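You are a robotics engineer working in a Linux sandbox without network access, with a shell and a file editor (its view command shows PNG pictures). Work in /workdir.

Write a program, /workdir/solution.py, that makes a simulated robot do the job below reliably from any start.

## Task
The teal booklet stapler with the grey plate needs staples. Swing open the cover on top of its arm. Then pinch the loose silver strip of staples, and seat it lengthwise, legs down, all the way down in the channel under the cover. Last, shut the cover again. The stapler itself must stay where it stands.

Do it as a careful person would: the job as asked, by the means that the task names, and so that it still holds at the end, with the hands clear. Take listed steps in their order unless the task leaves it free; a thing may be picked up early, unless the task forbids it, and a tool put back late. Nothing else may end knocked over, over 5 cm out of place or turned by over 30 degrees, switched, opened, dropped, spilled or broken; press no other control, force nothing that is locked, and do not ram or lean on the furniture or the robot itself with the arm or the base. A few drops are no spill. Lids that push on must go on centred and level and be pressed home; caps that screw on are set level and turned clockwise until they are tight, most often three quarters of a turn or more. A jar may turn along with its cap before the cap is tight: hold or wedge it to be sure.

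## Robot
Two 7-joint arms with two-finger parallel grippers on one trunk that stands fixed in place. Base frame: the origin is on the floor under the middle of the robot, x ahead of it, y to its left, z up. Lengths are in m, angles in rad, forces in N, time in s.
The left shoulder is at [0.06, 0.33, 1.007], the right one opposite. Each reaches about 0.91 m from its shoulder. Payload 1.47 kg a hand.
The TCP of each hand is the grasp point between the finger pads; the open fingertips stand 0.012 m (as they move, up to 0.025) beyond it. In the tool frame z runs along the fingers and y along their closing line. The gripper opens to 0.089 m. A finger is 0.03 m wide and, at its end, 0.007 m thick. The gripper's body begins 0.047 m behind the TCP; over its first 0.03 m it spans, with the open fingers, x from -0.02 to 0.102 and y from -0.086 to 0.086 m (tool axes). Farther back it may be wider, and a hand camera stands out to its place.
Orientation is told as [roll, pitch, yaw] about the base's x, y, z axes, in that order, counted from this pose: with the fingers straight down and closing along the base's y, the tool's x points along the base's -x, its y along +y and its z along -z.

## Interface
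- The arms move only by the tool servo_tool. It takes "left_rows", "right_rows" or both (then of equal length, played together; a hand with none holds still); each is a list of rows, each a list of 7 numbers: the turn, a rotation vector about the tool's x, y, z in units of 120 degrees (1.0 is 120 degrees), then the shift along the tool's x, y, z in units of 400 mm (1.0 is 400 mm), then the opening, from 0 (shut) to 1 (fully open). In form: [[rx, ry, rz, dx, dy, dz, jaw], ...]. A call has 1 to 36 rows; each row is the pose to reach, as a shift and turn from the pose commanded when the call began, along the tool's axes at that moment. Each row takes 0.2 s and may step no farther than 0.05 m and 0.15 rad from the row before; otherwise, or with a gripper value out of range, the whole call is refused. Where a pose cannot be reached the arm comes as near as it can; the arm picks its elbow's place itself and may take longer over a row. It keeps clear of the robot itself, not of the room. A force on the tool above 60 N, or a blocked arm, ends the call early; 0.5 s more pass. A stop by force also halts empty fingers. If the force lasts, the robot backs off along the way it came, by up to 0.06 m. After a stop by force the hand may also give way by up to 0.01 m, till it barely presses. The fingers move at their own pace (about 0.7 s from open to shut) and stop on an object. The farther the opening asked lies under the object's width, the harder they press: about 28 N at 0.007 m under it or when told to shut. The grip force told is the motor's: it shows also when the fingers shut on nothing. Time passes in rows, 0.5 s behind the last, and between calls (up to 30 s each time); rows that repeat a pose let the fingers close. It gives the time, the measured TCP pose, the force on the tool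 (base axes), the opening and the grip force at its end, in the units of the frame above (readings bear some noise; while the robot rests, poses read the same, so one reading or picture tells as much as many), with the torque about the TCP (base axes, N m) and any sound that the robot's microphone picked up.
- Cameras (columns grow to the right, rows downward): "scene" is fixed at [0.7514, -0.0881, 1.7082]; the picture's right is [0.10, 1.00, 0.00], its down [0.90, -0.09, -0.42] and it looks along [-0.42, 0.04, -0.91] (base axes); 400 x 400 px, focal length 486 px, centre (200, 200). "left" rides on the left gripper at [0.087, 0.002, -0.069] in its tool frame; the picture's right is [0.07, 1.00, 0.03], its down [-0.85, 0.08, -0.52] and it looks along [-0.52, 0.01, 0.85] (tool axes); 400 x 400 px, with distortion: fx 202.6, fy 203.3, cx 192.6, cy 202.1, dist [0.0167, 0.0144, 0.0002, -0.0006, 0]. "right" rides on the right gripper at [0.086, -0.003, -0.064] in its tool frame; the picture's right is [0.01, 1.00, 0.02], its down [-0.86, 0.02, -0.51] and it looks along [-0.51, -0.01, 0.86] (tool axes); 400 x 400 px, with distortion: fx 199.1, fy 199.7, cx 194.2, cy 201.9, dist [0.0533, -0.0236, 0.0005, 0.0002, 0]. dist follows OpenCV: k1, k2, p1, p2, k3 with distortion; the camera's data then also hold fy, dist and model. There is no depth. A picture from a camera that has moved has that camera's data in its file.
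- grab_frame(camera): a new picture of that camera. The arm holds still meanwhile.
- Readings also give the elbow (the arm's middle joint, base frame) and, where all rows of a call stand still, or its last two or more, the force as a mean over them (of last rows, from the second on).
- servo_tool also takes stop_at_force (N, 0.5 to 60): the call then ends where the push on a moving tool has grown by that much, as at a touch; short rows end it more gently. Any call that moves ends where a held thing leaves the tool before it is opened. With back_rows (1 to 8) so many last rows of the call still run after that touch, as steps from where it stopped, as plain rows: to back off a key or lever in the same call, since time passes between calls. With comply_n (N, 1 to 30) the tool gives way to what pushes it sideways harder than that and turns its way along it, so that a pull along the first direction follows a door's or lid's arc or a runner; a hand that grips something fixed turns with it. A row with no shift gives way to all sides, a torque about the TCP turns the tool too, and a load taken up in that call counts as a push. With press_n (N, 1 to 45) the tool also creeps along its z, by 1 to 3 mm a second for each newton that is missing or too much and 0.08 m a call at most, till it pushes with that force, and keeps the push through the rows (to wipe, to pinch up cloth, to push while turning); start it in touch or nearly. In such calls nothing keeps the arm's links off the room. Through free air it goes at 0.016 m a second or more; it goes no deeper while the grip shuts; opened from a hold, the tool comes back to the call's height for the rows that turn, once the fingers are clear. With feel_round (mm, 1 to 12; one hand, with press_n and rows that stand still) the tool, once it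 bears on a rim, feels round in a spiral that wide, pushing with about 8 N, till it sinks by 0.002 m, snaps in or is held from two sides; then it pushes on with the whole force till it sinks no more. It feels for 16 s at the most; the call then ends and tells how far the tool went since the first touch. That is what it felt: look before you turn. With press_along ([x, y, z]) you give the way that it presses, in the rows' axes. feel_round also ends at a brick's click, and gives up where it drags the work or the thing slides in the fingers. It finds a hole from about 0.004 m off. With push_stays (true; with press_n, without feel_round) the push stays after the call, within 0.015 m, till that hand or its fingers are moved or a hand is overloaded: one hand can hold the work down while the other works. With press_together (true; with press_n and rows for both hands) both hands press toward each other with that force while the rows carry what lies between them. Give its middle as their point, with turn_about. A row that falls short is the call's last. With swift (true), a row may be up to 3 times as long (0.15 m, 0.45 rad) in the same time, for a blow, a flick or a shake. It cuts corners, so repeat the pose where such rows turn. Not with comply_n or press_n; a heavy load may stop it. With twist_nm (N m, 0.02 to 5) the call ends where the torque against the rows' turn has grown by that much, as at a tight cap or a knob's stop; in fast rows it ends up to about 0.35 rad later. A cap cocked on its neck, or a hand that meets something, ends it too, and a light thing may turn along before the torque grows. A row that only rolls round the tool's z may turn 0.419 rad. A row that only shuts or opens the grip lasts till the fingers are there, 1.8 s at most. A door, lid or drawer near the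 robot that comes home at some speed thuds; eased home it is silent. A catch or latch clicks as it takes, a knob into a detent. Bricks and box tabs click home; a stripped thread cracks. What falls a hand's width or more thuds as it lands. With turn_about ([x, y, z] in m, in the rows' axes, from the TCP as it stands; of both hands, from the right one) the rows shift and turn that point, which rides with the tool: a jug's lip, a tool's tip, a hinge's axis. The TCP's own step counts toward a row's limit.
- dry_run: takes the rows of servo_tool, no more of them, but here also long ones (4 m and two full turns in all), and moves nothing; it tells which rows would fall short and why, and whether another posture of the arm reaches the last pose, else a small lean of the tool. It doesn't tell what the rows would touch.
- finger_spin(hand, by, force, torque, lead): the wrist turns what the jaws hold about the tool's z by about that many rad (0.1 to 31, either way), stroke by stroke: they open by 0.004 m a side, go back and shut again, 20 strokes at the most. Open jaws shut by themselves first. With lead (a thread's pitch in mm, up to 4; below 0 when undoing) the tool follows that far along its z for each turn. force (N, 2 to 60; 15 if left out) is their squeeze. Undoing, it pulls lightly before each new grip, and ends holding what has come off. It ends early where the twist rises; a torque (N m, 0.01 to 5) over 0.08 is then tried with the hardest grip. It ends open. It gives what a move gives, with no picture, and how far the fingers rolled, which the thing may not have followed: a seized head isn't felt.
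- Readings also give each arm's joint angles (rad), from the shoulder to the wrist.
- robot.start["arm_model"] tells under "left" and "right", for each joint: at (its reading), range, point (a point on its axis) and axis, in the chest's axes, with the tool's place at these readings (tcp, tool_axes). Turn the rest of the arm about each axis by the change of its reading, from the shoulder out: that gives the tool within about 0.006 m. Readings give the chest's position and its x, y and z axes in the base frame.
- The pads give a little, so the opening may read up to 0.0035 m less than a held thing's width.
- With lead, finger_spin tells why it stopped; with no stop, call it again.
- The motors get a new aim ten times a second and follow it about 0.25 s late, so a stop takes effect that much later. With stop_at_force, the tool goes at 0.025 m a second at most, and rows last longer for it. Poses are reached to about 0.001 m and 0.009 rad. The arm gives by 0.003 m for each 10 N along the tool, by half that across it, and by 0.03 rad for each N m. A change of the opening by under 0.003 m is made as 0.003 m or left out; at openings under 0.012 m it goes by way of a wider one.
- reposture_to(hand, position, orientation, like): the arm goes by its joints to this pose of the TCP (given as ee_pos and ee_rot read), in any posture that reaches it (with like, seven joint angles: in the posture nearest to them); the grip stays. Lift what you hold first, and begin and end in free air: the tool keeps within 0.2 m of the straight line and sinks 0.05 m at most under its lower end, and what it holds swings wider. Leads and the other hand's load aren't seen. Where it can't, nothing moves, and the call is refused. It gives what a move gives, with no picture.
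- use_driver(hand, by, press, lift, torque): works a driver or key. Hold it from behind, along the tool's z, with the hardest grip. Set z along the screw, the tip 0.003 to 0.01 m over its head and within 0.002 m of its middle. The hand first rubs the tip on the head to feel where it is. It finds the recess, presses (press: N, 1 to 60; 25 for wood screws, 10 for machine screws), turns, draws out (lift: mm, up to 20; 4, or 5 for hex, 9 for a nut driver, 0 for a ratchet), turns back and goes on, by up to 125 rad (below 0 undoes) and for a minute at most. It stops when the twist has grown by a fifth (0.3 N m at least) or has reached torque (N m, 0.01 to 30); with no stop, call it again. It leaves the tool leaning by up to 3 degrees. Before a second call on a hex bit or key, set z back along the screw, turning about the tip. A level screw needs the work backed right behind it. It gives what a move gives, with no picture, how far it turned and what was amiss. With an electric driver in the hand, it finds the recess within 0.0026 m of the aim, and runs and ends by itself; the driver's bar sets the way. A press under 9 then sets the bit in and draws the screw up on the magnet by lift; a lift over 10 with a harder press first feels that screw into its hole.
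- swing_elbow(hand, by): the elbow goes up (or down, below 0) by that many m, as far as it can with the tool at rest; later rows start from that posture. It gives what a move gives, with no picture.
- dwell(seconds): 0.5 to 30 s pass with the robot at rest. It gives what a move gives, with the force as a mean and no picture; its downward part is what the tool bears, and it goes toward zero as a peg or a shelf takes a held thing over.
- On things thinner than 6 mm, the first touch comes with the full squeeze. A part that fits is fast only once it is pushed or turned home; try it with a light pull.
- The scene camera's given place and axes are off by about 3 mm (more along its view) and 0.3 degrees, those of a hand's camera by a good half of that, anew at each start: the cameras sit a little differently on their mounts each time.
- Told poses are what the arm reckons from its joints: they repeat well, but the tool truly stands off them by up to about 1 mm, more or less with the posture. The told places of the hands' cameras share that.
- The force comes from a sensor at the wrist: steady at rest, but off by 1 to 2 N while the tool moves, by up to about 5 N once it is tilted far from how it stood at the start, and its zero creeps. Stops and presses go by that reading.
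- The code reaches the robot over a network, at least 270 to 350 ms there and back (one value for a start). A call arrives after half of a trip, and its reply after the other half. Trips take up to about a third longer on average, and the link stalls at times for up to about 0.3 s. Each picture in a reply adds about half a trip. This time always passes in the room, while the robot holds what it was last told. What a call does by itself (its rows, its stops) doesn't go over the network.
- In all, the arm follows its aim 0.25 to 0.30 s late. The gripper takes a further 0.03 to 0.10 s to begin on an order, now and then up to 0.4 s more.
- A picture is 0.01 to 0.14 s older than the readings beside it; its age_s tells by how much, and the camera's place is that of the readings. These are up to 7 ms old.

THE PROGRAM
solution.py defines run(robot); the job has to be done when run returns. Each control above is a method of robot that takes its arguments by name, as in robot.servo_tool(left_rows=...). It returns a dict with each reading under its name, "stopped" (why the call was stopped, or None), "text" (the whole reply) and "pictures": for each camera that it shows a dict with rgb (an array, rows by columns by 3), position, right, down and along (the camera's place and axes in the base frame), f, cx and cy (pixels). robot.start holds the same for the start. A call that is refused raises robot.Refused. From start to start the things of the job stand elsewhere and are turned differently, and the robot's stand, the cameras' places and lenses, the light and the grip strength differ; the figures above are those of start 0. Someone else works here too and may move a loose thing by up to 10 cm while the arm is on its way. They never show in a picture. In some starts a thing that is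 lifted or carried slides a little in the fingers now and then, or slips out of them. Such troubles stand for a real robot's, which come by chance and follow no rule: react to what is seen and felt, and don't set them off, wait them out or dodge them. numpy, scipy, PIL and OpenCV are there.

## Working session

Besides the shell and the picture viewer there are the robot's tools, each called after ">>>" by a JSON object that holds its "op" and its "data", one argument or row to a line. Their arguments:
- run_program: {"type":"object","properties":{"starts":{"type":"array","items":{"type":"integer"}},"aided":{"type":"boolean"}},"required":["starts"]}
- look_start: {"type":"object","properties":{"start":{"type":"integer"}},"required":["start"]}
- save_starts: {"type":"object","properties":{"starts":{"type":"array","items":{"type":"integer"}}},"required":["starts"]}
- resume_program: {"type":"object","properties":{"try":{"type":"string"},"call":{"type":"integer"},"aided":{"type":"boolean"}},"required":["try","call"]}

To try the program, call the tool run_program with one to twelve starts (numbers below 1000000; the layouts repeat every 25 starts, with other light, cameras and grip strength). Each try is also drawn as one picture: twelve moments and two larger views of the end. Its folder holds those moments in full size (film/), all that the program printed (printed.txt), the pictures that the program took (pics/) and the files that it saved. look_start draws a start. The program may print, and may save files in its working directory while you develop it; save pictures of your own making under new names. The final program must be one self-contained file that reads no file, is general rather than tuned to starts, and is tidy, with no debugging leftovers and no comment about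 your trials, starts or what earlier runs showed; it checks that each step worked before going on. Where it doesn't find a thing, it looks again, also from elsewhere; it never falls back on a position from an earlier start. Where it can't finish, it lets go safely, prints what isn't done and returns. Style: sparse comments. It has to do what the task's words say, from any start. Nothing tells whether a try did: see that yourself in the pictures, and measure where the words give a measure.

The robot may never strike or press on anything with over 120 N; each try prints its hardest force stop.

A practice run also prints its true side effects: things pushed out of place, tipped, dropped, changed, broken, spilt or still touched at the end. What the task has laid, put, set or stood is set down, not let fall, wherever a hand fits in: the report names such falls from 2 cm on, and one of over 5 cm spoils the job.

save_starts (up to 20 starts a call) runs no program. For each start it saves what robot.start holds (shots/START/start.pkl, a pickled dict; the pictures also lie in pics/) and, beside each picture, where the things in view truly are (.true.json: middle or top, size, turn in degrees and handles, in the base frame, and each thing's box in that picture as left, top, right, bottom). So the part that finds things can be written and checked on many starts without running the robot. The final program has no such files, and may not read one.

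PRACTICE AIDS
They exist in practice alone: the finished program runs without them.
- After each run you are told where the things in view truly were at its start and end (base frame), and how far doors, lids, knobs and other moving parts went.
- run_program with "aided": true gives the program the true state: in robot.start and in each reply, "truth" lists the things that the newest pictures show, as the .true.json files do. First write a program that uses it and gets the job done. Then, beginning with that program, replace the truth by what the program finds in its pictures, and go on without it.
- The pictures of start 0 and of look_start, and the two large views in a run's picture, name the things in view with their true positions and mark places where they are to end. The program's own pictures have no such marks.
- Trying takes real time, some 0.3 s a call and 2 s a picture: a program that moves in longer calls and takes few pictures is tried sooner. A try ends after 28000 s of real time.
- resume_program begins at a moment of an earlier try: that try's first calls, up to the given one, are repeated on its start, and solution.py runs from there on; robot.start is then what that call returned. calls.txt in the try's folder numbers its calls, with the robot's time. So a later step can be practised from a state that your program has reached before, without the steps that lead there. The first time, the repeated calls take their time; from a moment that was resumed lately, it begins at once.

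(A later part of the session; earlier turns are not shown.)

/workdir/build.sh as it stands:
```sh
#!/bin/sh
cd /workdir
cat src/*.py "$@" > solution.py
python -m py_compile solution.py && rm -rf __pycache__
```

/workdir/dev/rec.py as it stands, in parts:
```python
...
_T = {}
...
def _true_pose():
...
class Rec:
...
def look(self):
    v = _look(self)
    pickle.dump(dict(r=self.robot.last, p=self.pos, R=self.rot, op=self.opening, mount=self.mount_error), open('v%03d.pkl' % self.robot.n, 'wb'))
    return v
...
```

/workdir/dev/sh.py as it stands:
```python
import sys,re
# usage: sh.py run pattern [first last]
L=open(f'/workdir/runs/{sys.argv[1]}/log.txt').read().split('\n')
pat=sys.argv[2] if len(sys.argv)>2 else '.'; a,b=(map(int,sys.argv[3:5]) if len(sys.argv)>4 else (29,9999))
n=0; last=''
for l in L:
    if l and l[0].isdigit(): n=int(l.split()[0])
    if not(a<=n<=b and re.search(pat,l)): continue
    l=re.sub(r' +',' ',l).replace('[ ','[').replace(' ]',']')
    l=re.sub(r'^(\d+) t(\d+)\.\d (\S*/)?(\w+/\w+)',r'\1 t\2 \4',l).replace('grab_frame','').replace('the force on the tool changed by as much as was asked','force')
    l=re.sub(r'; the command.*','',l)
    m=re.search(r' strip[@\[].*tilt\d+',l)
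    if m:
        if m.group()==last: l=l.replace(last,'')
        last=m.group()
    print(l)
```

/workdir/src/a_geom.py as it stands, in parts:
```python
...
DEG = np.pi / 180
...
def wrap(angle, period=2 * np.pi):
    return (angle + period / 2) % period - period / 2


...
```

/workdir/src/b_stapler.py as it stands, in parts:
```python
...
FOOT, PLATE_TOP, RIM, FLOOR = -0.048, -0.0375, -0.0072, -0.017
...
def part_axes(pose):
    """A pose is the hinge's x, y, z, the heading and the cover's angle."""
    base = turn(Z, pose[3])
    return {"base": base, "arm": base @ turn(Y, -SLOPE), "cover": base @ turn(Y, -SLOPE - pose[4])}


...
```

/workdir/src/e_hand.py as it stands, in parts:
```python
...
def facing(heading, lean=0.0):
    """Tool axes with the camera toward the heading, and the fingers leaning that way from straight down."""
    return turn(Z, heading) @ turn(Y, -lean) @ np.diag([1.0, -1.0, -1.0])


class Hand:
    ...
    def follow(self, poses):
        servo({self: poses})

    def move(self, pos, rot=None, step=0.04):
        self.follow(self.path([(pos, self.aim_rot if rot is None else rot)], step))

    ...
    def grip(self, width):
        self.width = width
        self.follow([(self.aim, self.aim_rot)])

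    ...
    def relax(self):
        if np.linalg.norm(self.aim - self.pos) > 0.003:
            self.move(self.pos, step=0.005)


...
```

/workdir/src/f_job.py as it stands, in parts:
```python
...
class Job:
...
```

View /workdir/runs/069_start213/film.png

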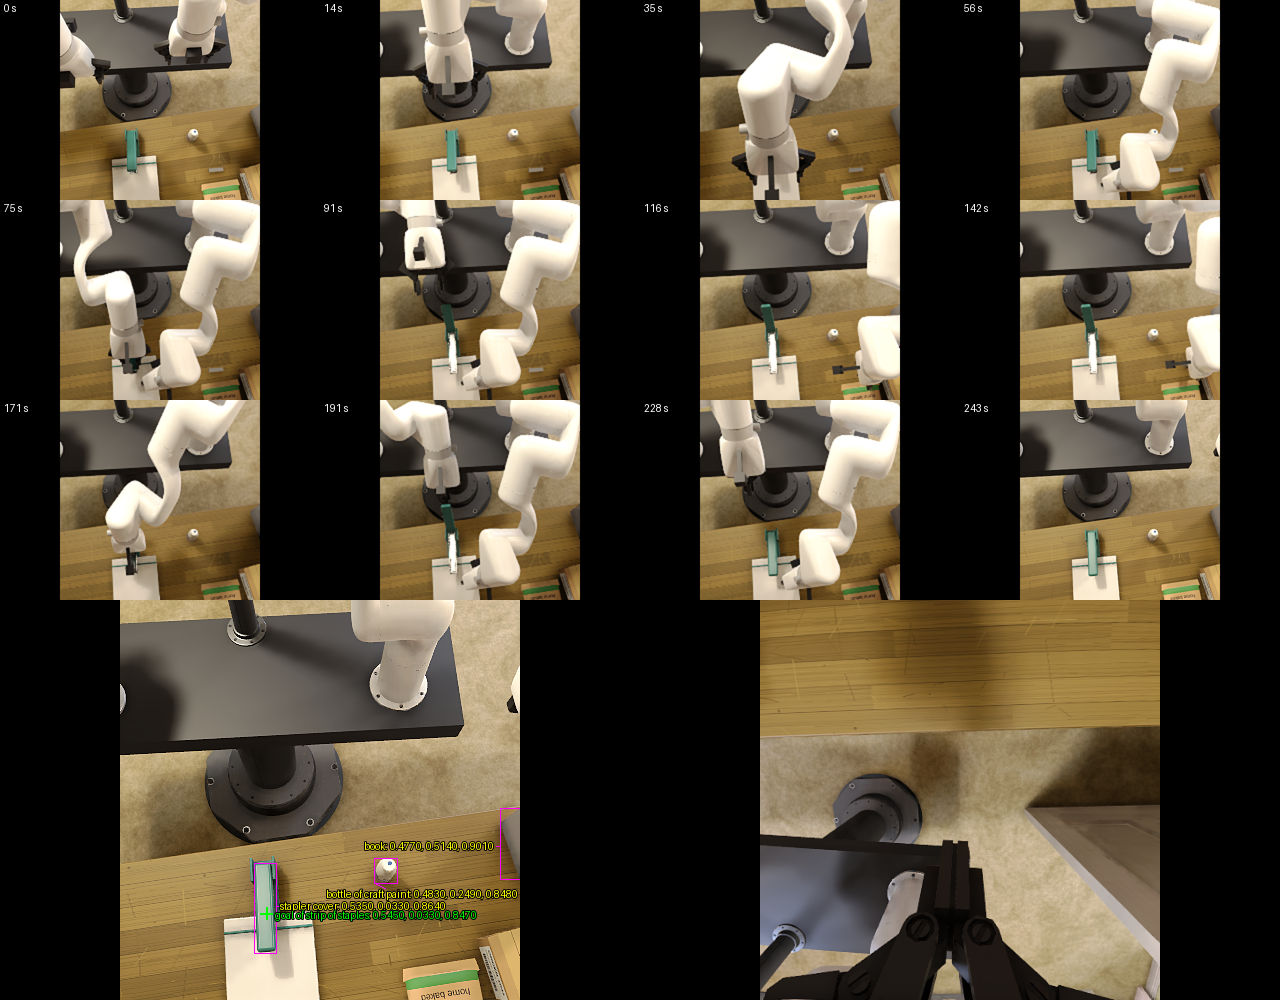

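```bash
cd /workdir; ./build.sh dev/rec.py
```

```text
(no output)
```

>>> {"op": "run_program", "data": {
  "starts": [0,4,5,7,8,12,17,19,6,20,21,9],
  "aided": true
}}

```text
start 0: the program ran to its end; ended at 234 s after 106 calls; force stops 0; side effects: none; picture: runs/070_start0/film.png
truly, at the start (base frame, m): stapler cover middle [0.576, -0.078, 0.885], turned to 16.0 degrees (shut 0.0, open 100.0); strip of staples middle [0.545, 0.081, 0.804], turned 35.0 degrees; stapler magazine top [0.594, -0.078, 0.848], turned 91.0 degrees; book middle [0.593, -0.373, 0.901], turned -178.0 degrees; stapler arm middle [0.594, -0.078, 0.848], turned to -0.0 degrees (shut 0.0, open 11.0); milk jug middle [0.655, 0.26, 0.851], turned 159.0 degrees
truly, at the end (base frame, m): stapler cover middle [0.584, -0.078, 0.865], turned to -0.0 degrees (shut 0.0, open 100.0); stapler magazine top [0.593, -0.077, 0.848], turned 91.0 degrees; book middle [0.593, -0.373, 0.901], turned -178.0 degrees
truly, parts that move: stapler cover turns from 0 (shut) to 100 (open) degrees: 16 at the start, -0 to 97.7 on the way, -0 at the end; stapler arm turns from 0 (shut) to 11 (open) degrees: -0 at the start, -0 to 2.3 on the way, -0 at the end; embosser lever turns from 0 (shut) to 20 (open) degrees: -0 at the start, -0 to -0 on the way, -0 at the end; postal scale tare button slides from 0 (shut) to 2 (open) mm: -0 at the start, -0 to -0 on the way, -0 at the end; tag punch lever turns from 0 (shut) to 22 (open) degrees: -0 at the start, -0 to -0 on the way, -0 at the end
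The stapler is loaded and shut.

start 4: the program ran to its end; ended at 246 s after 114 calls; force stops 0; side effects: none; picture: runs/070_start4/film.png
truly, at the start (base frame, m): stapler cover middle [0.579, -0.121, 0.873], turned to -0.0 degrees (shut 0.0, open 100.0); strip of staples middle [0.656, 0.19, 0.812], turned -148.0 degrees; stapler magazine top [0.588, -0.121, 0.857], turned 88.0 degrees; stapler arm middle [0.588, -0.121, 0.856], turned to -0.0 degrees (shut 0.0, open 11.0); bottle of craft paint middle [0.582, 0.064, 0.86], turned 105.0 degrees; booklet stapler middle [0.619, -0.122, 0.84], turned 88.0 degrees
truly, at the end (base frame, m): stapler cover middle [0.579, -0.119, 0.873], turned to -0.0 degrees (shut 0.0, open 100.0); stapler magazine top [0.588, -0.119, 0.857], turned 89.0 degrees; book middle [0.631, 0.397, 0.92], turned 124.0 degrees
truly, parts that move: stapler cover turns from 0 (shut) to 100 (open) degrees: -0 at the start, -0 to 97.3 on the way, -0 at the end; stapler arm turns from 0 (shut) to 11 (open) degrees: -0 at the start, -0 to 1.1 on the way, -0 at the end; embosser lever turns from 0 (shut) to 20 (open) degrees: -0 at the start, -0 to -0 on the way, -0 at the end; postal scale tare button slides from 0 (shut) to 2 (open) mm: -0 at the start, -0 to -0 on the way, -0 at the end; tag punch lever turns from 0 (shut) to 22 (open) degrees: -0 at the start, -0 to -0 on the way, -0 at the end
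Could not seat the strip: stopped in row 8 (left hand): the held thing left the tool; the commanded pose is now the measured one.
The stapler is loaded and shut.

start 5: the program ran to its end; ended at 232 s after 108 calls; force stops 0; side effects: none; picture: runs/070_start5/film.png
truly, at the start (base frame, m): stapler cover middle [0.627, -0.083, 0.858], turned to -0.0 degrees (shut 0.0, open 100.0); strip of staples middle [0.606, 0.124, 0.797], turned -11.0 degrees; stapler magazine top [0.637, -0.084, 0.841], turned 84.0 degrees; bottle of craft paint middle [0.576, -0.266, 0.844], turned -79.0 degrees; stapler arm middle [0.637, -0.084, 0.841], turned to -0.0 degrees (shut 0.0, open 11.0)
truly, at the end (base frame, m): stapler cover middle [0.627, -0.085, 0.858], turned to -0.0 degrees (shut 0.0, open 100.0); stapler magazine top [0.637, -0.086, 0.841], turned 84.0 degrees; bottle of craft paint middle [0.576, -0.266, 0.844], turned -79.0 degrees
truly, parts that move: stapler cover turns from 0 (shut) to 100 (open) degrees: -0 at the start, -0 to 95.1 on the way, -0 at the end; stapler arm turns from 0 (shut) to 11 (open) degrees: -0 at the start, -0 to 0.3 on the way, -0 at the end; postal scale tare button slides from 0 (shut) to 2 (open) mm: -0 at the start, -0 to -0 on the way, -0 at the end; tag punch lever turns from 0 (shut) to 22 (open) degrees: -0 at the start, -0 to -0 on the way, -0 at the end; embosser lever turns from 0 (shut) to 20 (open) degrees: -0 at the start, -0 to -0 on the way, -0 at the end
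The stapler is loaded and shut.

start 7: the program crashed; ended at 113 s after 55 calls; force stops 0; side effects: none; picture: runs/070_start7/film.png
truly, at the start (base frame, m): stapler cover middle [0.58, -0.116, 0.854], turned to -0.0 degrees (shut 0.0, open 100.0); strip of staples middle [0.805, -0.081, 0.793], turned 126.0 degrees; stapler magazine top [0.589, -0.115, 0.838], turned 93.0 degrees; stapler arm middle [0.589, -0.115, 0.837], turned to -0.0 degrees (shut 0.0, open 11.0)
truly, at the end (base frame, m): stapler cover middle [0.477, -0.12, 0.912], turned to 97.0 degrees (shut 0.0, open 100.0); strip of staples middle [0.805, -0.081, 0.793], turned 126.0 degrees; stapler magazine top [0.589, -0.114, 0.838], turned 93.0 degrees; stapler arm middle [0.589, -0.114, 0.837], turned to -0.0 degrees (shut 0.0, open 11.0)
truly, parts that move: stapler cover turns from 0 (shut) to 100 (open) degrees: -0 at the start, -0 to 97 on the way, 97 at the end; stapler arm turns from 0 (shut) to 11 (open) degrees: -0 at the start, -0 to -0 on the way, -0 at the end; postal scale tare button slides from 0 (shut) to 2 (open) mm: -0 at the start, -0 to -0 on the way, -0 at the end; embosser lever turns from 0 (shut) to 20 (open) degrees: -0 at the start, -0 to -0 on the way, -0 at the end; tag punch lever turns from 0 (shut) to 22 (open) degrees: -0 at the start, -0 to -0 on the way, -0 at the end
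Could not seat the strip: a pose was out of reach.
Traceback (most recent call last):
  File "solution.py", line 972, in run
    step(attempt)
    ~~~~^^^^^^^^^
  File "solution.py", line 952, in seat_strip
    grasp = self.reach_strip()
  File "solution.py", line 883, in reach_strip
    strip = self.sight_strip()
  File "solution.py", line 869, in sight_strip
    view = self.hover(self.best_grasp(lead), height)
  File "solution.py", line 860, in hover
    self.travel(hand, hand.within_reach(grasp.pos + height * Z, grasp.rot), grasp.rot)
    ~~~~~~~~~~~^^^^^^^^^^^^^^^^^^^^^^^^^^^^^^^^^^^^^^^^^^^^^^^^^^^^^^^^^^^^^^^^^^^^^^^
  File "solution.py", line 705, in travel
    hand.follow(poses)
    ~~~~~~~~~~~^^^^^^^
  File "solution.py", line 570, in follow
    servo({self: poses})
    ~~~~~^^^^^^^^^^^^^^^
  File "solution.py", line 621, in servo
    raise Setback(trouble)
<run_path>.Setback: a pose was out of reach

During handling of the above exception, another exception occurred:

Traceback (most recent call last):
  File "solution.py", line 1045, in run
    _run(Rec(robot))
    ~~~~^^^^^^^^^^^^
  File "solution.py", line 976, in run
    job.withdraw()
    ~~~~~~~~~~~~^^
  File "solution.py", line 721, in withdraw
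    self.park(hand)
    ~~~~~~~~~^^^^^^
  File "solution.py", line 710, in park
    self.travel(hand, home, facing(0, 15 * DEG))
    ~~~~~~~~~~~^^^^^^^^^^^^^^^^^^^^^^^^^^^^^^^^^
  File "solution.py", line 705, in travel
    hand.follow(poses)
    ~~~~~~~~~~~^^^^^^^
  File "solution.py", line 570, in follow
    servo({self: poses})
    ~~~~~^^^^^^^^^^^^^^^
  File "solution.py", line 621, in servo
    raise Setback(trouble)
<run_path>.Setback: a pose was out of reach

start 8: the program ran to its end; ended at 226 s after 109 calls; force stops 0; side effects: none; picture: runs/070_start8/film.png
truly, at the start (base frame, m): stapler cover middle [0.572, -0.095, 0.878], turned to 11.0 degrees (shut 0.0, open 100.0); strip of staples middle [0.603, 0.076, 0.803], turned 66.0 degrees; stapler magazine top [0.586, -0.091, 0.847], turned 105.0 degrees; book middle [0.528, -0.359, 0.909], turned 126.0 degrees; stapler arm middle [0.586, -0.091, 0.847], turned to -0.0 degrees (shut 0.0, open 11.0); pot of basil middle [0.538, 0.32, 0.925], turned -57.0 degrees
truly, at the end (base frame, m): stapler cover middle [0.576, -0.094, 0.864], turned to -0.0 degrees (shut 0.0, open 100.0); stapler magazine top [0.586, -0.091, 0.847], turned 105.0 degrees; book middle [0.528, -0.359, 0.909], turned 126.0 degrees; pot of basil middle [0.538, 0.32, 0.925], turned -57.0 degrees
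truly, parts that move: stapler cover turns from 0 (shut) to 100 (open) degrees: 11 at the start, -0 to 94 on the way, -0 at the end; stapler arm turns from 0 (shut) to 11 (open) degrees: -0 at the start, -0 to 4.7 on the way, -0 at the end; embosser lever turns from 0 (shut) to 20 (open) degrees: -0 at the start, -0 to -0 on the way, -0 at the end; postal scale tare button slides from 0 (shut) to 2 (open) mm: -0 at the start, -0 to -0 on the way, -0 at the end; tag punch lever turns from 0 (shut) to 22 (open) degrees: -0 at the start, -0 to -0 on the way, -0 at the end; bag sealer time dial turns from -90 (shut) to 90 (open) degrees: -90 at the start, -90 to -90 on the way, -90 at the end
The stapler is loaded and shut.

start 12: the program ran to its end; ended at 314 s after 143 calls; force stops 0; side effects: none; picture: runs/070_start12/film.png
truly, at the start (base frame, m): stapler cover middle [0.519, -0.014, 0.88], turned to 11.3 degrees (shut 0.0, open 100.0); strip of staples middle [0.728, -0.127, 0.804], turned -99.0 degrees; stapler magazine top [0.533, -0.019, 0.848], turned 69.0 degrees; stapler arm middle [0.533, -0.019, 0.848], turned to -0.0 degrees (shut 0.0, open 11.0)
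truly, at the end (base frame, m): stapler cover middle [0.524, -0.016, 0.865], turned to -0.0 degrees (shut 0.0, open 100.0); stapler magazine top [0.533, -0.019, 0.848], turned 69.0 degrees
truly, parts that move: stapler cover turns from 0 (shut) to 100 (open) degrees: 11.3 at the start, -0 to 98.1 on the way, -0 at the end; stapler arm turns from 0 (shut) to 11 (open) degrees: -0 at the start, -0 to 10.6 on the way, -0 at the end; embosser lever turns from 0 (shut) to 20 (open) degrees: -0 at the start, -0 to -0 on the way, -0 at the end; tag punch lever turns from 0 (shut) to 22 (open) degrees: -0 at the start, -0 to -0 on the way, -0 at the end; postal scale tare button slides from 0 (shut) to 2 (open) mm: -0 at the start, -0 to -0 on the way, -0 at the end
Could not shut the cover: the cover did not latch.
The stapler is loaded and shut.

start 17: the program ran to its end; ended at 256 s after 114 calls; force stops 0; side effects: none; picture: runs/070_start17/film.png
truly, at the start (base frame, m): stapler cover middle [0.572, -0.078, 0.856], turned to -0.0 degrees (shut 0.0, open 100.0); strip of staples middle [0.774, -0.047, 0.795], turned 103.0 degrees; stapler magazine top [0.582, -0.079, 0.84], turned 89.0 degrees; cream cleanser flip lid middle [0.556, 0.211, 1.003], turned to -0.0 degrees (shut 0.0, open 150.0); cream cleanser middle [0.556, 0.211, 0.895], turned -93.0 degrees; stapler arm middle [0.582, -0.079, 0.839], turned to -0.0 degrees (shut 0.0, open 11.0)
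truly, at the end (base frame, m): stapler cover middle [0.571, -0.078, 0.856], turned to -0.0 degrees (shut 0.0, open 100.0); stapler magazine top [0.581, -0.078, 0.84], turned 89.0 degrees; cream cleanser flip lid middle [0.556, 0.211, 1.003], turned to -0.0 degrees (shut 0.0, open 150.0); cream cleanser middle [0.556, 0.211, 0.895], turned -93.0 degrees; can of dog food middle [0.629, -0.282, 0.846], turned 53.0 degrees
truly, parts that move: stapler cover turns from 0 (shut) to 100 (open) degrees: -0 at the start, -0 to 97.6 on the way, -0 at the end; cream cleanser flip lid turns from 0 (shut) to 150 (open) degrees: -0 at the start, -0 to -0 on the way, -0 at the end; stapler arm turns from 0 (shut) to 11 (open) degrees: -0 at the start, -0 to -0 on the way, -0 at the end; postal scale tare button slides from 0 (shut) to 2 (open) mm: -0 at the start, -0 to -0 on the way, -0 at the end; tag punch lever turns from 0 (shut) to 22 (open) degrees: -0 at the start, -0 to -0 on the way, -0 at the end; embosser lever turns from 0 (shut) to 20 (open) degrees: -0 at the start, -0 to -0 on the way, -0 at the end
The stapler is loaded and shut.

start 19: the program ran to its end; ended at 331 s after 116 calls; force stops 0; side effects: none; picture: runs/070_start19/film.png
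truly, at the start (base frame, m): stapler cover middle [0.586, -0.134, 0.882], turned to 14.5 degrees (shut 0.0, open 100.0); strip of staples middle [0.535, 0.078, 0.802], turned 105.0 degrees; stapler magazine top [0.602, -0.138, 0.846], turned 74.0 degrees; book middle [0.559, -0.395, 0.912], turned -129.0 degrees
truly, at the end (base frame, m): stapler cover middle [0.49, -0.115, 0.921], turned to 97.0 degrees (shut 0.0, open 100.0); strip of staples middle [0.588, -0.087, 0.802], turned 135.0 degrees; stapler magazine top [0.599, -0.143, 0.846], turned 76.0 degrees; book middle [0.559, -0.395, 0.912], turned -129.0 degrees
truly, parts that move: stapler cover turns from 0 (shut) to 100 (open) degrees: 14.5 at the start, 14 to 97 on the way, 97 at the end; stapler arm turns from 0 (shut) to 11 (open) degrees: -0 at the start, -0 to -0 on the way, -0 at the end; embosser lever turns from 0 (shut) to 20 (open) degrees: -0 at the start, -0 to -0 on the way, -0 at the end; postal scale tare button slides from 0 (shut) to 2 (open) mm: -0 at the start, -0 to -0 on the way, -0 at the end; tag punch lever turns from 0 (shut) to 22 (open) degrees: -0 at the start, -0 to -0 on the way, -0 at the end; bag sealer time dial turns from -90 (shut) to 90 (open) degrees: -90 at the start, -90 to -90 on the way, -90 at the end; bag sealer arm turns from 0 (shut) to 20 (open) degrees: -0 at the start, -0 to -0 on the way, -0 at the end
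Could not seat the strip: stopped in row 13 (left hand): the held thing left the tool; the commanded pose is now the measured one.
Could not seat the strip: the fingers did not reach the table beside the strip.
Could not seat the strip: the fingers did not reach the table beside the strip.
Could not seat the strip: the fingers did not reach the table beside the strip.
Could not seat the strip: the fingers did not reach the table beside the strip.
Could not seat the strip: the fingers did not reach the table beside the strip.
Not done: seat the strip, shut the cover.

start 6: the program ran to its end; ended at 289 s after 119 calls; force stops 0; side effects: none; picture: runs/070_start6/film.png
truly, at the start (base frame, m): stapler cover middle [0.551, -0.179, 0.856], turned to -0.0 degrees (shut 0.0, open 100.0); strip of staples middle [0.502, 0.11, 0.794], turned -130.0 degrees; stapler magazine top [0.56, -0.182, 0.839], turned 72.0 degrees; stapler arm middle [0.56, -0.182, 0.838], turned to -0.0 degrees (shut 0.0, open 11.0)
truly, at the end (base frame, m): stapler cover middle [0.551, -0.18, 0.856], turned to -0.0 degrees (shut 0.0, open 100.0); stapler magazine top [0.56, -0.183, 0.839], turned 71.0 degrees; milk jug middle [0.607, 0.295, 0.841], turned 43.0 degrees
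truly, parts that move: stapler cover turns from 0 (shut) to 100 (open) degrees: -0 at the start, -0 to 93.8 on the way, -0 at the end; stapler arm turns from 0 (shut) to 11 (open) degrees: -0 at the start, -0 to -0 on the way, -0 at the end; embosser lever turns from 0 (shut) to 20 (open) degrees: -0 at the start, -0 to -0 on the way, -0 at the end; postal scale tare button slides from 0 (shut) to 2 (open) mm: -0 at the start, -0 to -0 on the way, -0 at the end; tag punch lever turns from 0 (shut) to 22 (open) degrees: -0 at the start, -0 to -0 on the way, -0 at the end
Could not seat the strip: stopped in row 9 (right hand): the held thing left the tool; the commanded pose is now the measured one.
The stapler is loaded and shut.

start 20: the program ran to its end; ended at 219 s after 96 calls; force stops 0; side effects: none; picture: runs/070_start20/film.png
truly, at the start (base frame, m): stapler cover middle [0.573, -0.147, 0.857], turned to -0.0 degrees (shut 0.0, open 100.0); strip of staples middle [0.649, 0.115, 0.796], turned -146.0 degrees; stapler magazine top [0.582, -0.15, 0.84], turned 76.0 degrees; bottle of craft paint middle [0.564, -0.42, 0.842], turned 12.0 degrees; stapler arm middle [0.582, -0.15, 0.839], turned to -0.0 degrees (shut 0.0, open 11.0)
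truly, at the end (base frame, m): stapler cover middle [0.573, -0.148, 0.857], turned to -0.0 degrees (shut 0.0, open 100.0); stapler magazine top [0.583, -0.15, 0.84], turned 76.0 degrees; bottle of craft paint middle [0.564, -0.42, 0.842], turned 12.0 degrees
truly, parts that move: stapler cover turns from 0 (shut) to 100 (open) degrees: -0 at the start, -0 to 97.5 on the way, -0 at the end; stapler arm turns from 0 (shut) to 11 (open) degrees: -0 at the start, -0 to -0 on the way, -0 at the end; postal scale tare button slides from 0 (shut) to 2 (open) mm: -0 at the start, -0 to -0 on the way, -0 at the end; tag punch lever turns from 0 (shut) to 22 (open) degrees: -0 at the start, -0 to -0 on the way, -0 at the end; embosser lever turns from 0 (shut) to 20 (open) degrees: -0 at the start, -0 to -0 on the way, -0 at the end
The stapler is loaded and shut.

start 21: the program ran to its end; ended at 221 s after 105 calls; force stops 0; side effects: none; picture: runs/070_start21/film.png
truly, at the start (base frame, m): stapler cover middle [0.537, -0.201, 0.876], turned to 8.4 degrees (shut 0.0, open 100.0); strip of staples middle [0.706, 0.11, 0.804], turned 176.0 degrees; stapler magazine top [0.55, -0.2, 0.849], turned 97.0 degrees; stapler arm middle [0.55, -0.2, 0.848], turned to -0.0 degrees (shut 0.0, open 11.0); bottle of craft paint middle [0.481, -0.416, 0.85], turned -106.0 degrees; booklet stapler middle [0.581, -0.196, 0.832], turned 97.0 degrees
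truly, at the end (base frame, m): stapler cover middle [0.538, -0.2, 0.865], turned to -0.0 degrees (shut 0.0, open 100.0); stapler magazine top [0.548, -0.198, 0.849], turned 97.0 degrees; bottle of craft paint middle [0.481, -0.416, 0.85], turned -106.0 degrees; mug middle [0.59, 0.302, 0.849], turned 0.0 degrees; stapler arm middle [0.548, -0.198, 0.848], turned to -0.0 degrees (shut 0.0, open 11.0)
truly, parts that move: stapler cover turns from 0 (shut) to 100 (open) degrees: 8.4 at the start, -0 to 97.4 on the way, -0 at the end; stapler arm turns from 0 (shut) to 11 (open) degrees: -0 at the start, -0 to 6.4 on the way, -0 at the end; embosser lever turns from 0 (shut) to 20 (open) degrees: -0 at the start, -0 to -0 on the way, -0 at the end; postal scale tare button slides from 0 (shut) to 2 (open) mm: -0 at the start, -0 to -0 on the way, -0 at the end; tag punch lever turns from 0 (shut) to 22 (open) degrees: -0 at the start, -0 to -0 on the way, -0 at the end
The stapler is loaded and shut.

start 9: the program ran to its end; ended at 221 s after 112 calls; force stops 0; side effects: none; picture: runs/070_start9/film.png
truly, at the start (base frame, m): stapler cover middle [0.575, 0.037, 0.868], turned to -0.0 degrees (shut 0.0, open 100.0); strip of staples middle [0.664, 0.309, 0.807], turned -22.0 degrees; stapler magazine top [0.585, 0.035, 0.851], turned 83.0 degrees; bottle of hardener middle [0.525, 0.199, 0.883], turned -50.0 degrees; stapler arm middle [0.585, 0.035, 0.851], turned to -0.0 degrees (shut 0.0, open 11.0)
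truly, at the end (base frame, m): stapler cover middle [0.575, 0.038, 0.868], turned to -0.0 degrees (shut 0.0, open 100.0); stapler magazine top [0.585, 0.037, 0.851], turned 83.0 degrees; bottle of hardener middle [0.525, 0.199, 0.883], turned -50.0 degrees
truly, parts that move: stapler cover turns from 0 (shut) to 100 (open) degrees: -0 at the start, -0 to 93.7 on the way, -0 at the end; stapler arm turns from 0 (shut) to 11 (open) degrees: -0 at the start, -0 to 2.7 on the way, -0 at the end; embosser lever turns from 0 (shut) to 20 (open) degrees: -0 at the start, -0 to -0 on the way, -0 at the end; postal scale tare button slides from 0 (shut) to 2 (open) mm: -0 at the start, -0 to -0 on the way, -0 at the end; tag punch lever turns from 0 (shut) to 22 (open) degrees: -0 at the start, -0 to -0 on the way, -0 at the end
The stapler is loaded and shut.
```

```bash
cd /workdir; cat > dev/sum.py <<'E'
import sys,re,glob
for d in sorted(glob.glob(f'/workdir/runs/{sys.argv[1]}_*'),key=lambda s:int(s.split('start')[-1])):
    seq=[]
    for l in open(d+'/log.txt'):
        m=re.search(r' strip(@?)\[([^\]]*)\] yaw(\S+) tilt(\d+)',l)
        if not m: continue
        v=list(map(int,m[2].split())); n=l.split()[0]
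        if m[1] and v[2]<-11: s='x%d,%d,%d'%tuple(v)+('' if m[4] in('11','10') else 't'+m[4])
        elif v[2]<-1000: s='IN'
        elif int(m[4])>45: s='tilt'+m[4]
        else: continue
        if not seq or seq[-1][1]!=s: seq.append((n,s))
    print(d.split('/')[-1],' '.join(f'{n}:{s}' for n,s in seq))
E
python dev/sum.py 070
```

```text
070_start0 73:x82,0,-14 74:x30,1,-14 79:x30,1,-15 80:x30,1,-14 92:x30,1,-15 95:x30,1,-15t9 97:x29,1,-15t9 98:x30,1,-15 102:x29,1,-15
070_start4 83:x82,1,-14 84:x31,-1,-14 90:x30,-1,-14 91:x30,0,-14
070_start5 78:x63,1,-14 79:x30,0,-14 95:x29,0,-14
070_start6 92:x92,1,-14 97:x91,1,-14 102:x90,1,-14 116:x90,0,-13 117:IN
070_start7 
070_start8 74:x98,-1,-14 95:x98,-1,-15 96:x98,-1,-16 97:x97,-1,-18t9 98:x97,-1,-19t8 99:x97,-1,-22t6 100:x96,-2,-23t6 101:x97,-1,-15 107:IN
070_start9 79:x95,-2,-14 101:x94,-2,-16 102:x93,-2,-17t9 103:x93,-1,-18t8 104:x95,-2,-14 108:x94,-2,-14 110:IN
070_start12 72:x64,0,-14 73:x31,1,-14 78:x30,0,-14 93:x30,0,-15 95:x29,1,-15t9 96:x28,1,-16t8 97:x28,1,-17t7 98:x28,1,-17t5 99:x28,1,-18t4 100:x27,1,-17t3 101:x27,1,-18t2 102:x27,1,-19t0 103:x30,0,-14 124:x29,1,-15 125:x29,1,-15t9 126:x28,1,-15t8 127:x28,1,-17t7 128:x28,1,-17t6 129:x28,1,-17t5 130:x27,1,-17t4 131:x27,1,-18t2 132:x27,1,-19t1 134:x29,1,-14
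070_start17 86:x29,-1,-14
070_start19 
070_start20 70:x81,0,-15 71:x29,1,-15 86:x29,2,-15
070_start21 70:x93,1,-14 76:x94,1,-14 77:x94,0,-14 83:x93,1,-14 89:x93,1,-15 91:x93,1,-16t9 92:x93,1,-19t8 93:x93,1,-20t7 94:x91,1,-22t6 95:x91,1,-24t5 97:x92,1,-14 102:x93,0,-14 103:IN
```

```bash
cd /workdir; for s in 0 4 20 5 12 17 6; do echo == $s; python dev/sh.py 070_start$s 'lay_in/(touch|grip)' | cut -c1-200; done; ls dev; cat dev/x5.py
```

```text
== 0
72 t147 lay_in/touch r14 p[603.2 -77.5 886.2] f[-0.1 -0.2 0.6] op0.0129 cov98 strip@[100 0 -8] yaw1 tilt12 ## stopped in row 9 (right hand): force
73 t148 lay_in/grip r1 p[603.1 -77.6 886.3] f[-0.3 -0.3 0.5] op0.0172 cov98 strip@[82 0 -14] yaw0 tilt11
== 4
82 t173 lay_in/touch l14 p[598.3 -120.2 894.] f[-0.5 0.6 0.5] op0.0128 cov97 strip@[102 0 -6] yaw178 tilt11 ## stopped in row 9 (left hand): force
83 t175 lay_in/grip l1 p[598.2 -120.2 894.1] f[-0.9 0.9 0.2] op0.0173 cov97 strip@[82 1 -14] yaw179 tilt11
== 20
69 t145 lay_in/touch l14 p[592.1 -153.3 877.7] f[-0.3 0. 0.2] op0.0127 cov97 strip@[101 -1 -6] yaw166 tilt11 ## stopped in row 10 (left hand): force
70 t146 lay_in/grip l1 p[592.2 -153.1 877.7] f[0.1 0.3 -0.1] op0.0173 cov97 strip@[81 0 -15] yaw165 tilt11
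== 5
77 t152 lay_in/touch l14 p[647.1 -87.9 879.6] f[-0.3 -0.2 0.2] op0.0130 cov95 strip@[101 0 -5] yaw-6 tilt11 ## stopped in row 9 (left hand): force
78 t153 lay_in/grip l1 p[647. -87.9 879.6] f[-0.4 -0.3 0.1] op0.0169 cov95 strip@[63 1 -14] yaw-1 tilt11
== 12
71 t143 lay_in/touch r14 p[542. -21.9 886.6] f[0.4 -0.2 -0.1] op0.0129 cov98 strip@[104 0 -6] yaw159 tilt11 ## stopped in row 8 (right hand): force
72 t144 lay_in/grip r1 p[542.1 -21.1 886.3] f[0.1 0. -0.1] op0.0172 cov98 strip@[64 0 -14] yaw155 tilt11
== 17
85 t186 lay_in/touch l14 p[591.2 -78.4 877.4] f[-0.5 -0.2 1.4] op0.0128 cov98 strip@[103 1 -6] yaw180 tilt11 ## stopped in row 9 (left hand): force
86 t187 lay_in/grip l1 p[591.2 -78.5 877.5] f[-0.4 -0.4 0.9] op0.0180 cov98 strip@[29 -1 -14] yaw-179 tilt11
== 6
91 t214 lay_in/touch l14 p[570.5 -186.3 876.7] f[0.2 0.2 0.8] op0.0130 cov94 strip@[101 0 -5] yaw161 tilt11 ## stopped in row 10 (left hand): force
92 t216 lay_in/grip l1 p[570.4 -186.4 876.7] f[0.2 -0.2 0.4] op0.0173 cov94 strip@[92 1 -14] yaw160 tilt11
all_left.png
all_right.png
all_scene.png
base.py
cal.py
crop.py
data.py
ex1.py
ex10.py
ex11.py
ex12.py
ex13.py
ex14.py
ex15.py
ex16.py
ex17.py
ex18.py
ex19.py
ex2.py
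ex20.py
ex21.py
ex22.py
ex23.py
ex24.py
ex25.py
ex26.py
ex27.py
ex28.py
ex29.py
ex3.py
ex4.py
ex5.py
ex6.py
ex7.py
ex8.py
ex9.py
geo.py
head.py
lay.py
layouts.png
m.png
mid.py
mont.py
mounts.pkl
pk.py
plan.py
rec.py
res.py
res2.py
sh.py
sum.py
summ.py
summ2.py
t1.py
t2.py
t3.py
t4.py
t5.py
t6.py
t7.py
t8.py
x1.py
x2.py
x3.py
x4.py
x5.py
x6.py
x7.py
x8.py
def run(robot):
    robot, job = setup(robot, 0.0); H, R_ = job.hands
    def rub(tag, point, rot, F=7):
        n, ex = -rot[:, 2], rot[:, 0]
        H.move(H.aim + 0.08 * Z); H.move(point + (0.08 + TIP) * n, rot); H.move(point + (0.008 + TIP) * n); H.look(); H.follow([(H.aim, H.aim_rot)] * 4); H.tare = H.force
        H.touch(-0.02 * n, force=2, step=0.001)
        for f in (4, F, F): H.push(-f * n)
        out = []; p0 = H.pos; s0 = np.array(_T['strip of staples']['centre']); c0 = np.array(_T['stapler cover']['pivot'])
        for d in [3] * 4 + [-3] * 6:
            p = H.path([(H.aim + d / 1000 * ex, H.aim_rot)], step=0.001); H.follow(p + 3 * p[-1:]); f = H.force - H.tare
            out.append('%.2f(%.0f,%.0f,%.0f)' % (f @ ex / (f @ n), (H.pos - p0) @ ex * 1000, (_T['strip of staples']['centre'] - s0) @ ex * 1000, (_T['stapler cover']['pivot'] - c0) @ ex * 1000))
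        H.push(-F * n); N = []
        for k in range(8):
            H.move(H.aim + 0.0002 * (-1) ** k * n); N.append(H.force)
        print(tag, *out, 'noise', np.round(np.std(N, 0), 2)); H.relax()
    t = _T['strip of staples']; c = np.array(t['centre'])
    rub('strip', c + 0.003 * Z, facing(wrap(t['yaw'] * DEG, np.pi)))
    rub('plate', job.on_stapler('base', (0.19, 0.04, PLATE_TOP)), facing(job.stapler[3], 0))
    away(job)
```

```bash
cd /workdir; cat > dev/res2.py <<'E'


def setup(robot, lw=None, rw=None):
    global _log
    _log = open('log.txt', 'w')
    robot = Rec(robot); job = Job(robot)
    for h, w in zip(job.hands, (lw, rw)):
        h.width = w if w is not None else 0.008 if 0.012 < h.opening < 0.014 else 0.0 if h.opening < 0.002 else h.opening
    job.low, job.high = sorted(job.hands, key=lambda h: h.pos[2])
    job.low.look(); robot.grab_frame(camera='scene'); job.stapler = _true_pose(); job.stapler[2] -= 0.001
    job.table = type('T', (), dict(z=job.stapler[2] + FOOT, obstacles=np.zeros((0, 3))))
    return robot, job
def sx():
    if 'strip of staples' not in _T: return 29
    t = _T['strip of staples']; tp = _true_pose()
    return 'IN' if t['centre'][2] < 0 else int(round(((t['centre'] - tp[:3]) @ part_axes(tp)['arm'])[0] * 1000))
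def watch(robot, tag, n=5):
    out = [sx()]
    for k in range(n):
        robot.dry_run(left_rows=[[0, 0, 0, 0, 0, 0, 0.5]]); out.append(sx())
    print(tag, 'cov%.0f' % _T['stapler cover']['now'], 'tilt%d' % _T['strip of staples']['tilt'], *(out if len(set(out)) > 1 else out[:1]), end=' | ')
def away(job):
    for h in sorted(job.hands, key=lambda h: -h.pos[2]):
        h.relax(); h.move(h.aim + [0, 0, 0.08]); h.move(np.array([0.3, 0.6 * h.side, 1.25]), facing(h.side * 90 * DEG, 10 * DEG))
def s3():
    t = _T['strip of staples']; tp = _true_pose(); q = np.round((t['centre'] - tp[:3]) @ part_axes(tp)['arm'] * 1000)
    return '%d/%d/%d,%d' % (*q, round(wrap(t['yaw'] * DEG - tp[3], np.pi) / DEG))
E
cat > dev/x9.py <<'E'
def run(robot):
    robot, job = setup(robot); H = job.low
    ex, ey, n = part_axes(job.stapler)['arm'].T
    z0 = H.pos @ n; a0 = H.aim
    while (z0 - H.pos @ n) < 0.008: H.move(H.aim - 0.003 * n)
    watch(robot, 'down f%.0f' % (H.force @ n), 0)
    H.grip(0.0185); watch(robot, 'open %.4f %s' % (H.opening, s3()), 3)
    while (a0 - H.aim) @ n > -0.003:
        H.move(H.aim + 0.0015 * n); watch(robot, 'd%.1f' % (1000 * (z0 - H.pos @ n)), 3)
        if sx() < 35: break
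E
./build.sh dev/rec.py dev/res2.py dev/x9.py
```

```text
(no output)
```

>>> {"op": "resume_program", "data": {
  "try": "070_start20",
  "call": 69,
  "aided": true
}}

```text
start 20: the program ran to its end; ended at 235 s after 136 calls; force stops 0; side effects: none; picture: runs/071_start20/film.png
truly, at the start (base frame, m): stapler cover middle [0.573, -0.147, 0.857], turned to -0.0 degrees (shut 0.0, open 100.0); strip of staples middle [0.649, 0.115, 0.796], turned -146.0 degrees; stapler magazine top [0.582, -0.15, 0.84], turned 76.0 degrees; bottle of craft paint middle [0.564, -0.42, 0.842], turned 12.0 degrees; stapler arm middle [0.582, -0.15, 0.839], turned to -0.0 degrees (shut 0.0, open 11.0)
truly, at the end (base frame, m): stapler cover middle [0.47, -0.123, 0.914], turned to 99.3 degrees (shut 0.0, open 100.0); strip of staples middle [0.529, -0.14, 0.833], turned 167.0 degrees; stapler magazine top [0.582, -0.151, 0.84], turned 76.0 degrees; stapler arm middle [0.582, -0.151, 0.839], turned to -0.0 degrees (shut 0.0, open 11.0); booklet stapler middle [0.612, -0.159, 0.824], turned 76.0 degrees; bottle of craft paint middle [0.564, -0.42, 0.842], turned 12.0 degrees; pencil middle [0.826, 0.029, 0.796], turned -15.0 degrees; pencil middle [0.874, -0.027, 0.796], turned -2.0 degrees; treat pouch middle [0.827, 0.143, 0.797]; seal embosser middle [0.799, -0.521, 0.818], turned -104.0 degrees
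truly, parts that move: stapler cover turns from 0 (shut) to 100 (open) degrees: -0 at the start, -0 to 99.3 on the way, 99.3 at the end; stapler arm turns from 0 (shut) to 11 (open) degrees: -0 at the start, -0 to 4 on the way, -0 at the end; tag punch lever turns from 0 (shut) to 22 (open) degrees: -0 at the start, -0 to -0 on the way, -0 at the end; embosser lever turns from 0 (shut) to 20 (open) degrees: -0 at the start, -0 to -0 on the way, -0 at the end
down f37 cov97 tilt12 102 | open 0.0196 102/0/-7,0 cov99 tilt13 102 | d7.8 cov99 tilt13 102 | d7.3 cov99 tilt13 102 | d6.8 cov99 tilt13 102 | d6.4 cov99 tilt13 102 | d6.2 cov99 tilt13 102 | d5.7 cov99 tilt13 102 | d4.6 cov99 tilt13 102 | d4.6 cov99 tilt13 102 | d3.9 cov99 tilt13 103 | d3.7 cov99 tilt13 103 | d3.2 cov99 tilt13 102 | d3.2 cov99 tilt13 102 | d3.1 cov99 tilt13 103 | d3.0 cov99 tilt13 103 | d2.9 cov99 tilt13 103 | d2.7 cov99 tilt13 102 | d2.6 cov99 tilt12 103 | d2.5 cov99 tilt12 103 | d2.0 cov99 tilt12 102 | d1.8 cov99 tilt12 102 | d1.8 cov99 tilt12 102 | d1.8 cov99 tilt12 102 | d1.6 cov99 tilt12 102 | d1.5 cov99 tilt12 102 | d1.7 cov99 tilt12 102 | d1.1 cov99 tilt12 102 | d1.0 cov99 tilt12 102 | d0.8 cov99 tilt11 102 | d0.3 cov99 tilt11 103 102 76 30 |
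```

>>> {"op": "resume_program", "data": {
  "try": "070_start0",
  "call": 72,
  "aided": true
}}

```text
start 0: the program crashed; ended at 220 s after 110 calls; force stops 0; side effects: none; picture: runs/072_start0/film.png
truly, at the start (base frame, m): stapler cover middle [0.576, -0.078, 0.885], turned to 16.0 degrees (shut 0.0, open 100.0); strip of staples middle [0.545, 0.081, 0.804], turned 35.0 degrees; stapler magazine top [0.594, -0.078, 0.848], turned 91.0 degrees; book middle [0.593, -0.373, 0.901], turned -178.0 degrees; stapler arm middle [0.594, -0.078, 0.848], turned to -0.0 degrees (shut 0.0, open 11.0); milk jug middle [0.655, 0.26, 0.851], turned 159.0 degrees
truly, at the end (base frame, m): stapler cover middle [0.478, -0.08, 0.922], turned to 98.6 degrees (shut 0.0, open 100.0); strip of staples middle [0.539, -0.08, 0.841], turned 1.0 degrees; stapler magazine top [0.593, -0.078, 0.848], turned 91.0 degrees; stapler arm middle [0.592, -0.078, 0.848], turned to -0.0 degrees (shut 0.0, open 11.0); booklet stapler middle [0.624, -0.078, 0.832], turned 91.0 degrees; can of dog food middle [0.886, -0.125, 0.855], turned -128.0 degrees; book middle [0.593, -0.373, 0.901], turned -178.0 degrees; pencil middle [0.909, 0.017, 0.804], turned 20.0 degrees; pencil middle [0.891, 0.073, 0.804], turned -1.0 degrees; milk jug middle [0.655, 0.26, 0.851], turned 159.0 degrees; pencil middle [0.9, 0.119, 0.804], turned -11.0 degrees; treat pouch middle [0.84, 0.232, 0.806]; seal embosser middle [0.794, -0.422, 0.826], turned -104.0 degrees; embosser lever middle [0.819, -0.429, 0.896], turned to -0.0 degrees (shut 0.0, open 20.0)
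truly, parts that move: stapler cover turns from 0 (shut) to 100 (open) degrees: 16 at the start, 15.3 to 98.6 on the way, 98.6 at the end; stapler arm turns from 0 (shut) to 11 (open) degrees: -0 at the start, -0 to 4.3 on the way, -0 at the end; embosser lever turns from 0 (shut) to 20 (open) degrees: -0 at the start, -0 to -0 on the way, -0 at the end; tag punch lever turns from 0 (shut) to 22 (open) degrees: -0 at the start, -0 to -0 on the way, -0 at the end
down f34 cov98 tilt12 99 | open 0.0191 100/1/-8,0 cov98 tilt12 100 | d6.6 cov98 tilt13 100 | d6.5 cov98 tilt13 100 | d5.6 cov98 tilt13 100 | d5.3 cov98 tilt13 101 | d4.6 cov98 tilt13 101 | d4.3 cov98 tilt14 101 | d3.6 cov98 tilt14 100 | d3.2 cov98 tilt14 100 | d3.1 cov98 tilt13 100 | d2.7 cov98 tilt13 100 | d2.5 cov98 tilt13 100 | d2.4 cov98 tilt13 100 | d2.3 cov98 tilt13 100 | d2.4 cov98 tilt13 101 | d1.9 cov98 tilt13 100 | d1.6 cov98 tilt13 100 | d1.6 cov98 tilt13 100 | d1.5 cov98 tilt12 100 | d1.2 cov98 tilt12 100 | d1.0 cov98 tilt12 100 | d0.8 cov99 tilt12 100 | d0.1 cov99 tilt12 100 | d0.0 cov99 tilt11 100 100 94 71 | Traceback (most recent call last):
  File "<frozen runpy>", line 203, in _run_module_as_main
  File "<frozen runpy>", line 88, in _run_code
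  File "solution.py", line 1081, in run
    H.move(H.aim + 0.0015 * n); watch(robot, 'd%.1f' % (1000 * (z0 - H.pos @ n)), 3)
    ~~~~~~^^^^^^^^^^^^^^^^^^^^
  File "solution.py", line 573, in move
    self.follow(self.path([(pos, self.aim_rot if rot is None else rot)], step))
    ~~~~~~~~~~~^^^^^^^^^^^^^^^^^^^^^^^^^^^^^^^^^^^^^^^^^^^^^^^^^^^^^^^^^^^^^^^^
  File "solution.py", line 570, in follow
    servo({self: poses})
    ~~~~~^^^^^^^^^^^^^^^
  File "solution.py", line 621, in servo
    raise Setback(trouble)
<run_path>.Setback: stopped in row 1 (right hand): the held thing left the tool; the commanded pose is now the measured one
```

```bash
cd /workdir; cat > dev/x9.py <<'E'
def run(robot):
    robot, job = setup(robot); H = job.low
    ex, ey, n = part_axes(job.stapler)['arm'].T
    z0 = H.pos @ n; a0 = H.aim; R = H.aim_rot
    H.width = 0.0175
    H.follow([(a0, R)] + [(a0 - d * n, R) for d in (0.012, 0.022, 0.026)])
    watch(robot, 'open %.4f %s f%.0f' % (H.opening, s3(), H.force @ n), 3)
    while (a0 - H.aim) @ n > -0.003:
        H.move(H.aim + 0.003 * n); watch(robot, 'a%.1f' % _T['stapler arm']['now'], 3)
        if sx() < 35: break
    away(job)
E
./build.sh dev/rec.py dev/res2.py dev/x9.py
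```

```text
(no output)
```

>>> {"op": "resume_program", "data": {
  "try": "070_start20",
  "call": 69,
  "aided": true
}}

```text
start 20: the program ran to its end; ended at 186 s after 50 calls; force stops 0; side effects: none; picture: runs/073_start20/film.png
truly, at the start (base frame, m): stapler cover middle [0.573, -0.147, 0.857], turned to -0.0 degrees (shut 0.0, open 100.0); strip of staples middle [0.649, 0.115, 0.796], turned -146.0 degrees; stapler magazine top [0.582, -0.15, 0.84], turned 76.0 degrees; bottle of craft paint middle [0.564, -0.42, 0.842], turned 12.0 degrees; stapler arm middle [0.582, -0.15, 0.839], turned to -0.0 degrees (shut 0.0, open 11.0)
truly, at the end (base frame, m): stapler cover middle [0.476, -0.124, 0.915], turned to 97.6 degrees (shut 0.0, open 100.0); strip of staples middle [0.579, -0.15, 0.842], turned 171.0 degrees; stapler magazine top [0.585, -0.152, 0.84], turned 76.0 degrees
truly, parts that move: stapler cover turns from 0 (shut) to 100 (open) degrees: -0 at the start, -0 to 97.6 on the way, 97.6 at the end; stapler arm turns from 0 (shut) to 11 (open) degrees: -0 at the start, -0 to 1.3 on the way, -0 at the end
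open 0.0181 78/0/-16,5 f26 cov97 tilt10 78 | a0.4 cov97 tilt11 78 | a-0.0 cov98 tilt11 78 | a-0.0 cov98 tilt11 78 | a-0.0 cov98 tilt11 78 | a-0.0 cov98 tilt11 78 | a-0.0 cov98 tilt11 78 | a-0.0 cov98 tilt11 79 | a-0.0 cov98 tilt11 79 | a-0.0 cov98 tilt11 79 | a-0.0 cov98 tilt11 79 |
```

>>> {"op": "resume_program", "data": {
  "try": "070_start0",
  "call": 72,
  "aided": true
}}

```text
start 0: the program ran to its end; ended at 185 s after 50 calls; force stops 0; side effects: none; picture: runs/074_start0/film.png
truly, at the start (base frame, m): stapler cover middle [0.576, -0.078, 0.885], turned to 16.0 degrees (shut 0.0, open 100.0); strip of staples middle [0.545, 0.081, 0.804], turned 35.0 degrees; stapler magazine top [0.594, -0.078, 0.848], turned 91.0 degrees; book middle [0.593, -0.373, 0.901], turned -178.0 degrees; stapler arm middle [0.594, -0.078, 0.848], turned to -0.0 degrees (shut 0.0, open 11.0); milk jug middle [0.655, 0.26, 0.851], turned 159.0 degrees
truly, at the end (base frame, m): stapler cover middle [0.484, -0.078, 0.923], turned to 97.8 degrees (shut 0.0, open 100.0); strip of staples middle [0.593, -0.079, 0.85], turned 1.0 degrees; stapler magazine top [0.597, -0.076, 0.848], turned 91.0 degrees
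truly, parts that move: stapler cover turns from 0 (shut) to 100 (open) degrees: 16 at the start, 16 to 97.8 on the way, 97.8 at the end; stapler arm turns from 0 (shut) to 11 (open) degrees: -0 at the start, -0 to 2.9 on the way, -0 at the end
open 0.0183 81/-3/-18,1 f29 cov98 tilt8 81 | a1.9 cov98 tilt9 81 | a0.9 cov98 tilt10 82 | a0.1 cov98 tilt11 83 | a-0.0 cov98 tilt11 83 | a-0.0 cov98 tilt11 82 | a-0.0 cov98 tilt11 82 | a-0.0 cov98 tilt11 82 | a-0.0 cov98 tilt11 82 | a-0.0 cov98 tilt11 82 | a-0.0 cov98 tilt11 82 |
```

>>> {"op": "resume_program", "data": {
  "try": "070_start5",
  "call": 77,
  "aided": true
}}

```text
start 5: the program ran to its end; ended at 182 s after 31 calls; force stops 0; side effects: none; picture: runs/075_start5/film.png
truly, at the start (base frame, m): stapler cover middle [0.627, -0.083, 0.858], turned to -0.0 degrees (shut 0.0, open 100.0); strip of staples middle [0.606, 0.124, 0.797], turned -11.0 degrees; stapler magazine top [0.637, -0.084, 0.841], turned 84.0 degrees; bottle of craft paint middle [0.576, -0.266, 0.844], turned -79.0 degrees; stapler arm middle [0.637, -0.084, 0.841], turned to -0.0 degrees (shut 0.0, open 11.0)
truly, at the end (base frame, m): stapler cover middle [0.533, -0.075, 0.917], turned to 95.1 degrees (shut 0.0, open 100.0); strip of staples middle [0.587, -0.082, 0.834], turned -9.0 degrees; stapler magazine top [0.642, -0.087, 0.841], turned 84.0 degrees
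truly, parts that move: stapler cover turns from 0 (shut) to 100 (open) degrees: -0 at the start, -0 to 95.1 on the way, 95.1 at the end; stapler arm turns from 0 (shut) to 11 (open) degrees: -0 at the start, -0 to 1.2 on the way, -0 at the end; tag punch lever turns from 0 (shut) to 22 (open) degrees: -0 at the start, -0 to -0 on the way, -0 at the end; embosser lever turns from 0 (shut) to 20 (open) degrees: -0 at the start, -0 to -0 on the way, -0 at the end
open 0.0180 58/-1/-15,-3 f25 cov95 tilt10 58 | a0.6 cov95 tilt10 58 | a-0.0 cov95 tilt11 58 | a-0.0 cov95 tilt11 58 | a-0.0 cov95 tilt11 58 | a-0.0 cov95 tilt11 47 29 29 29 |
```

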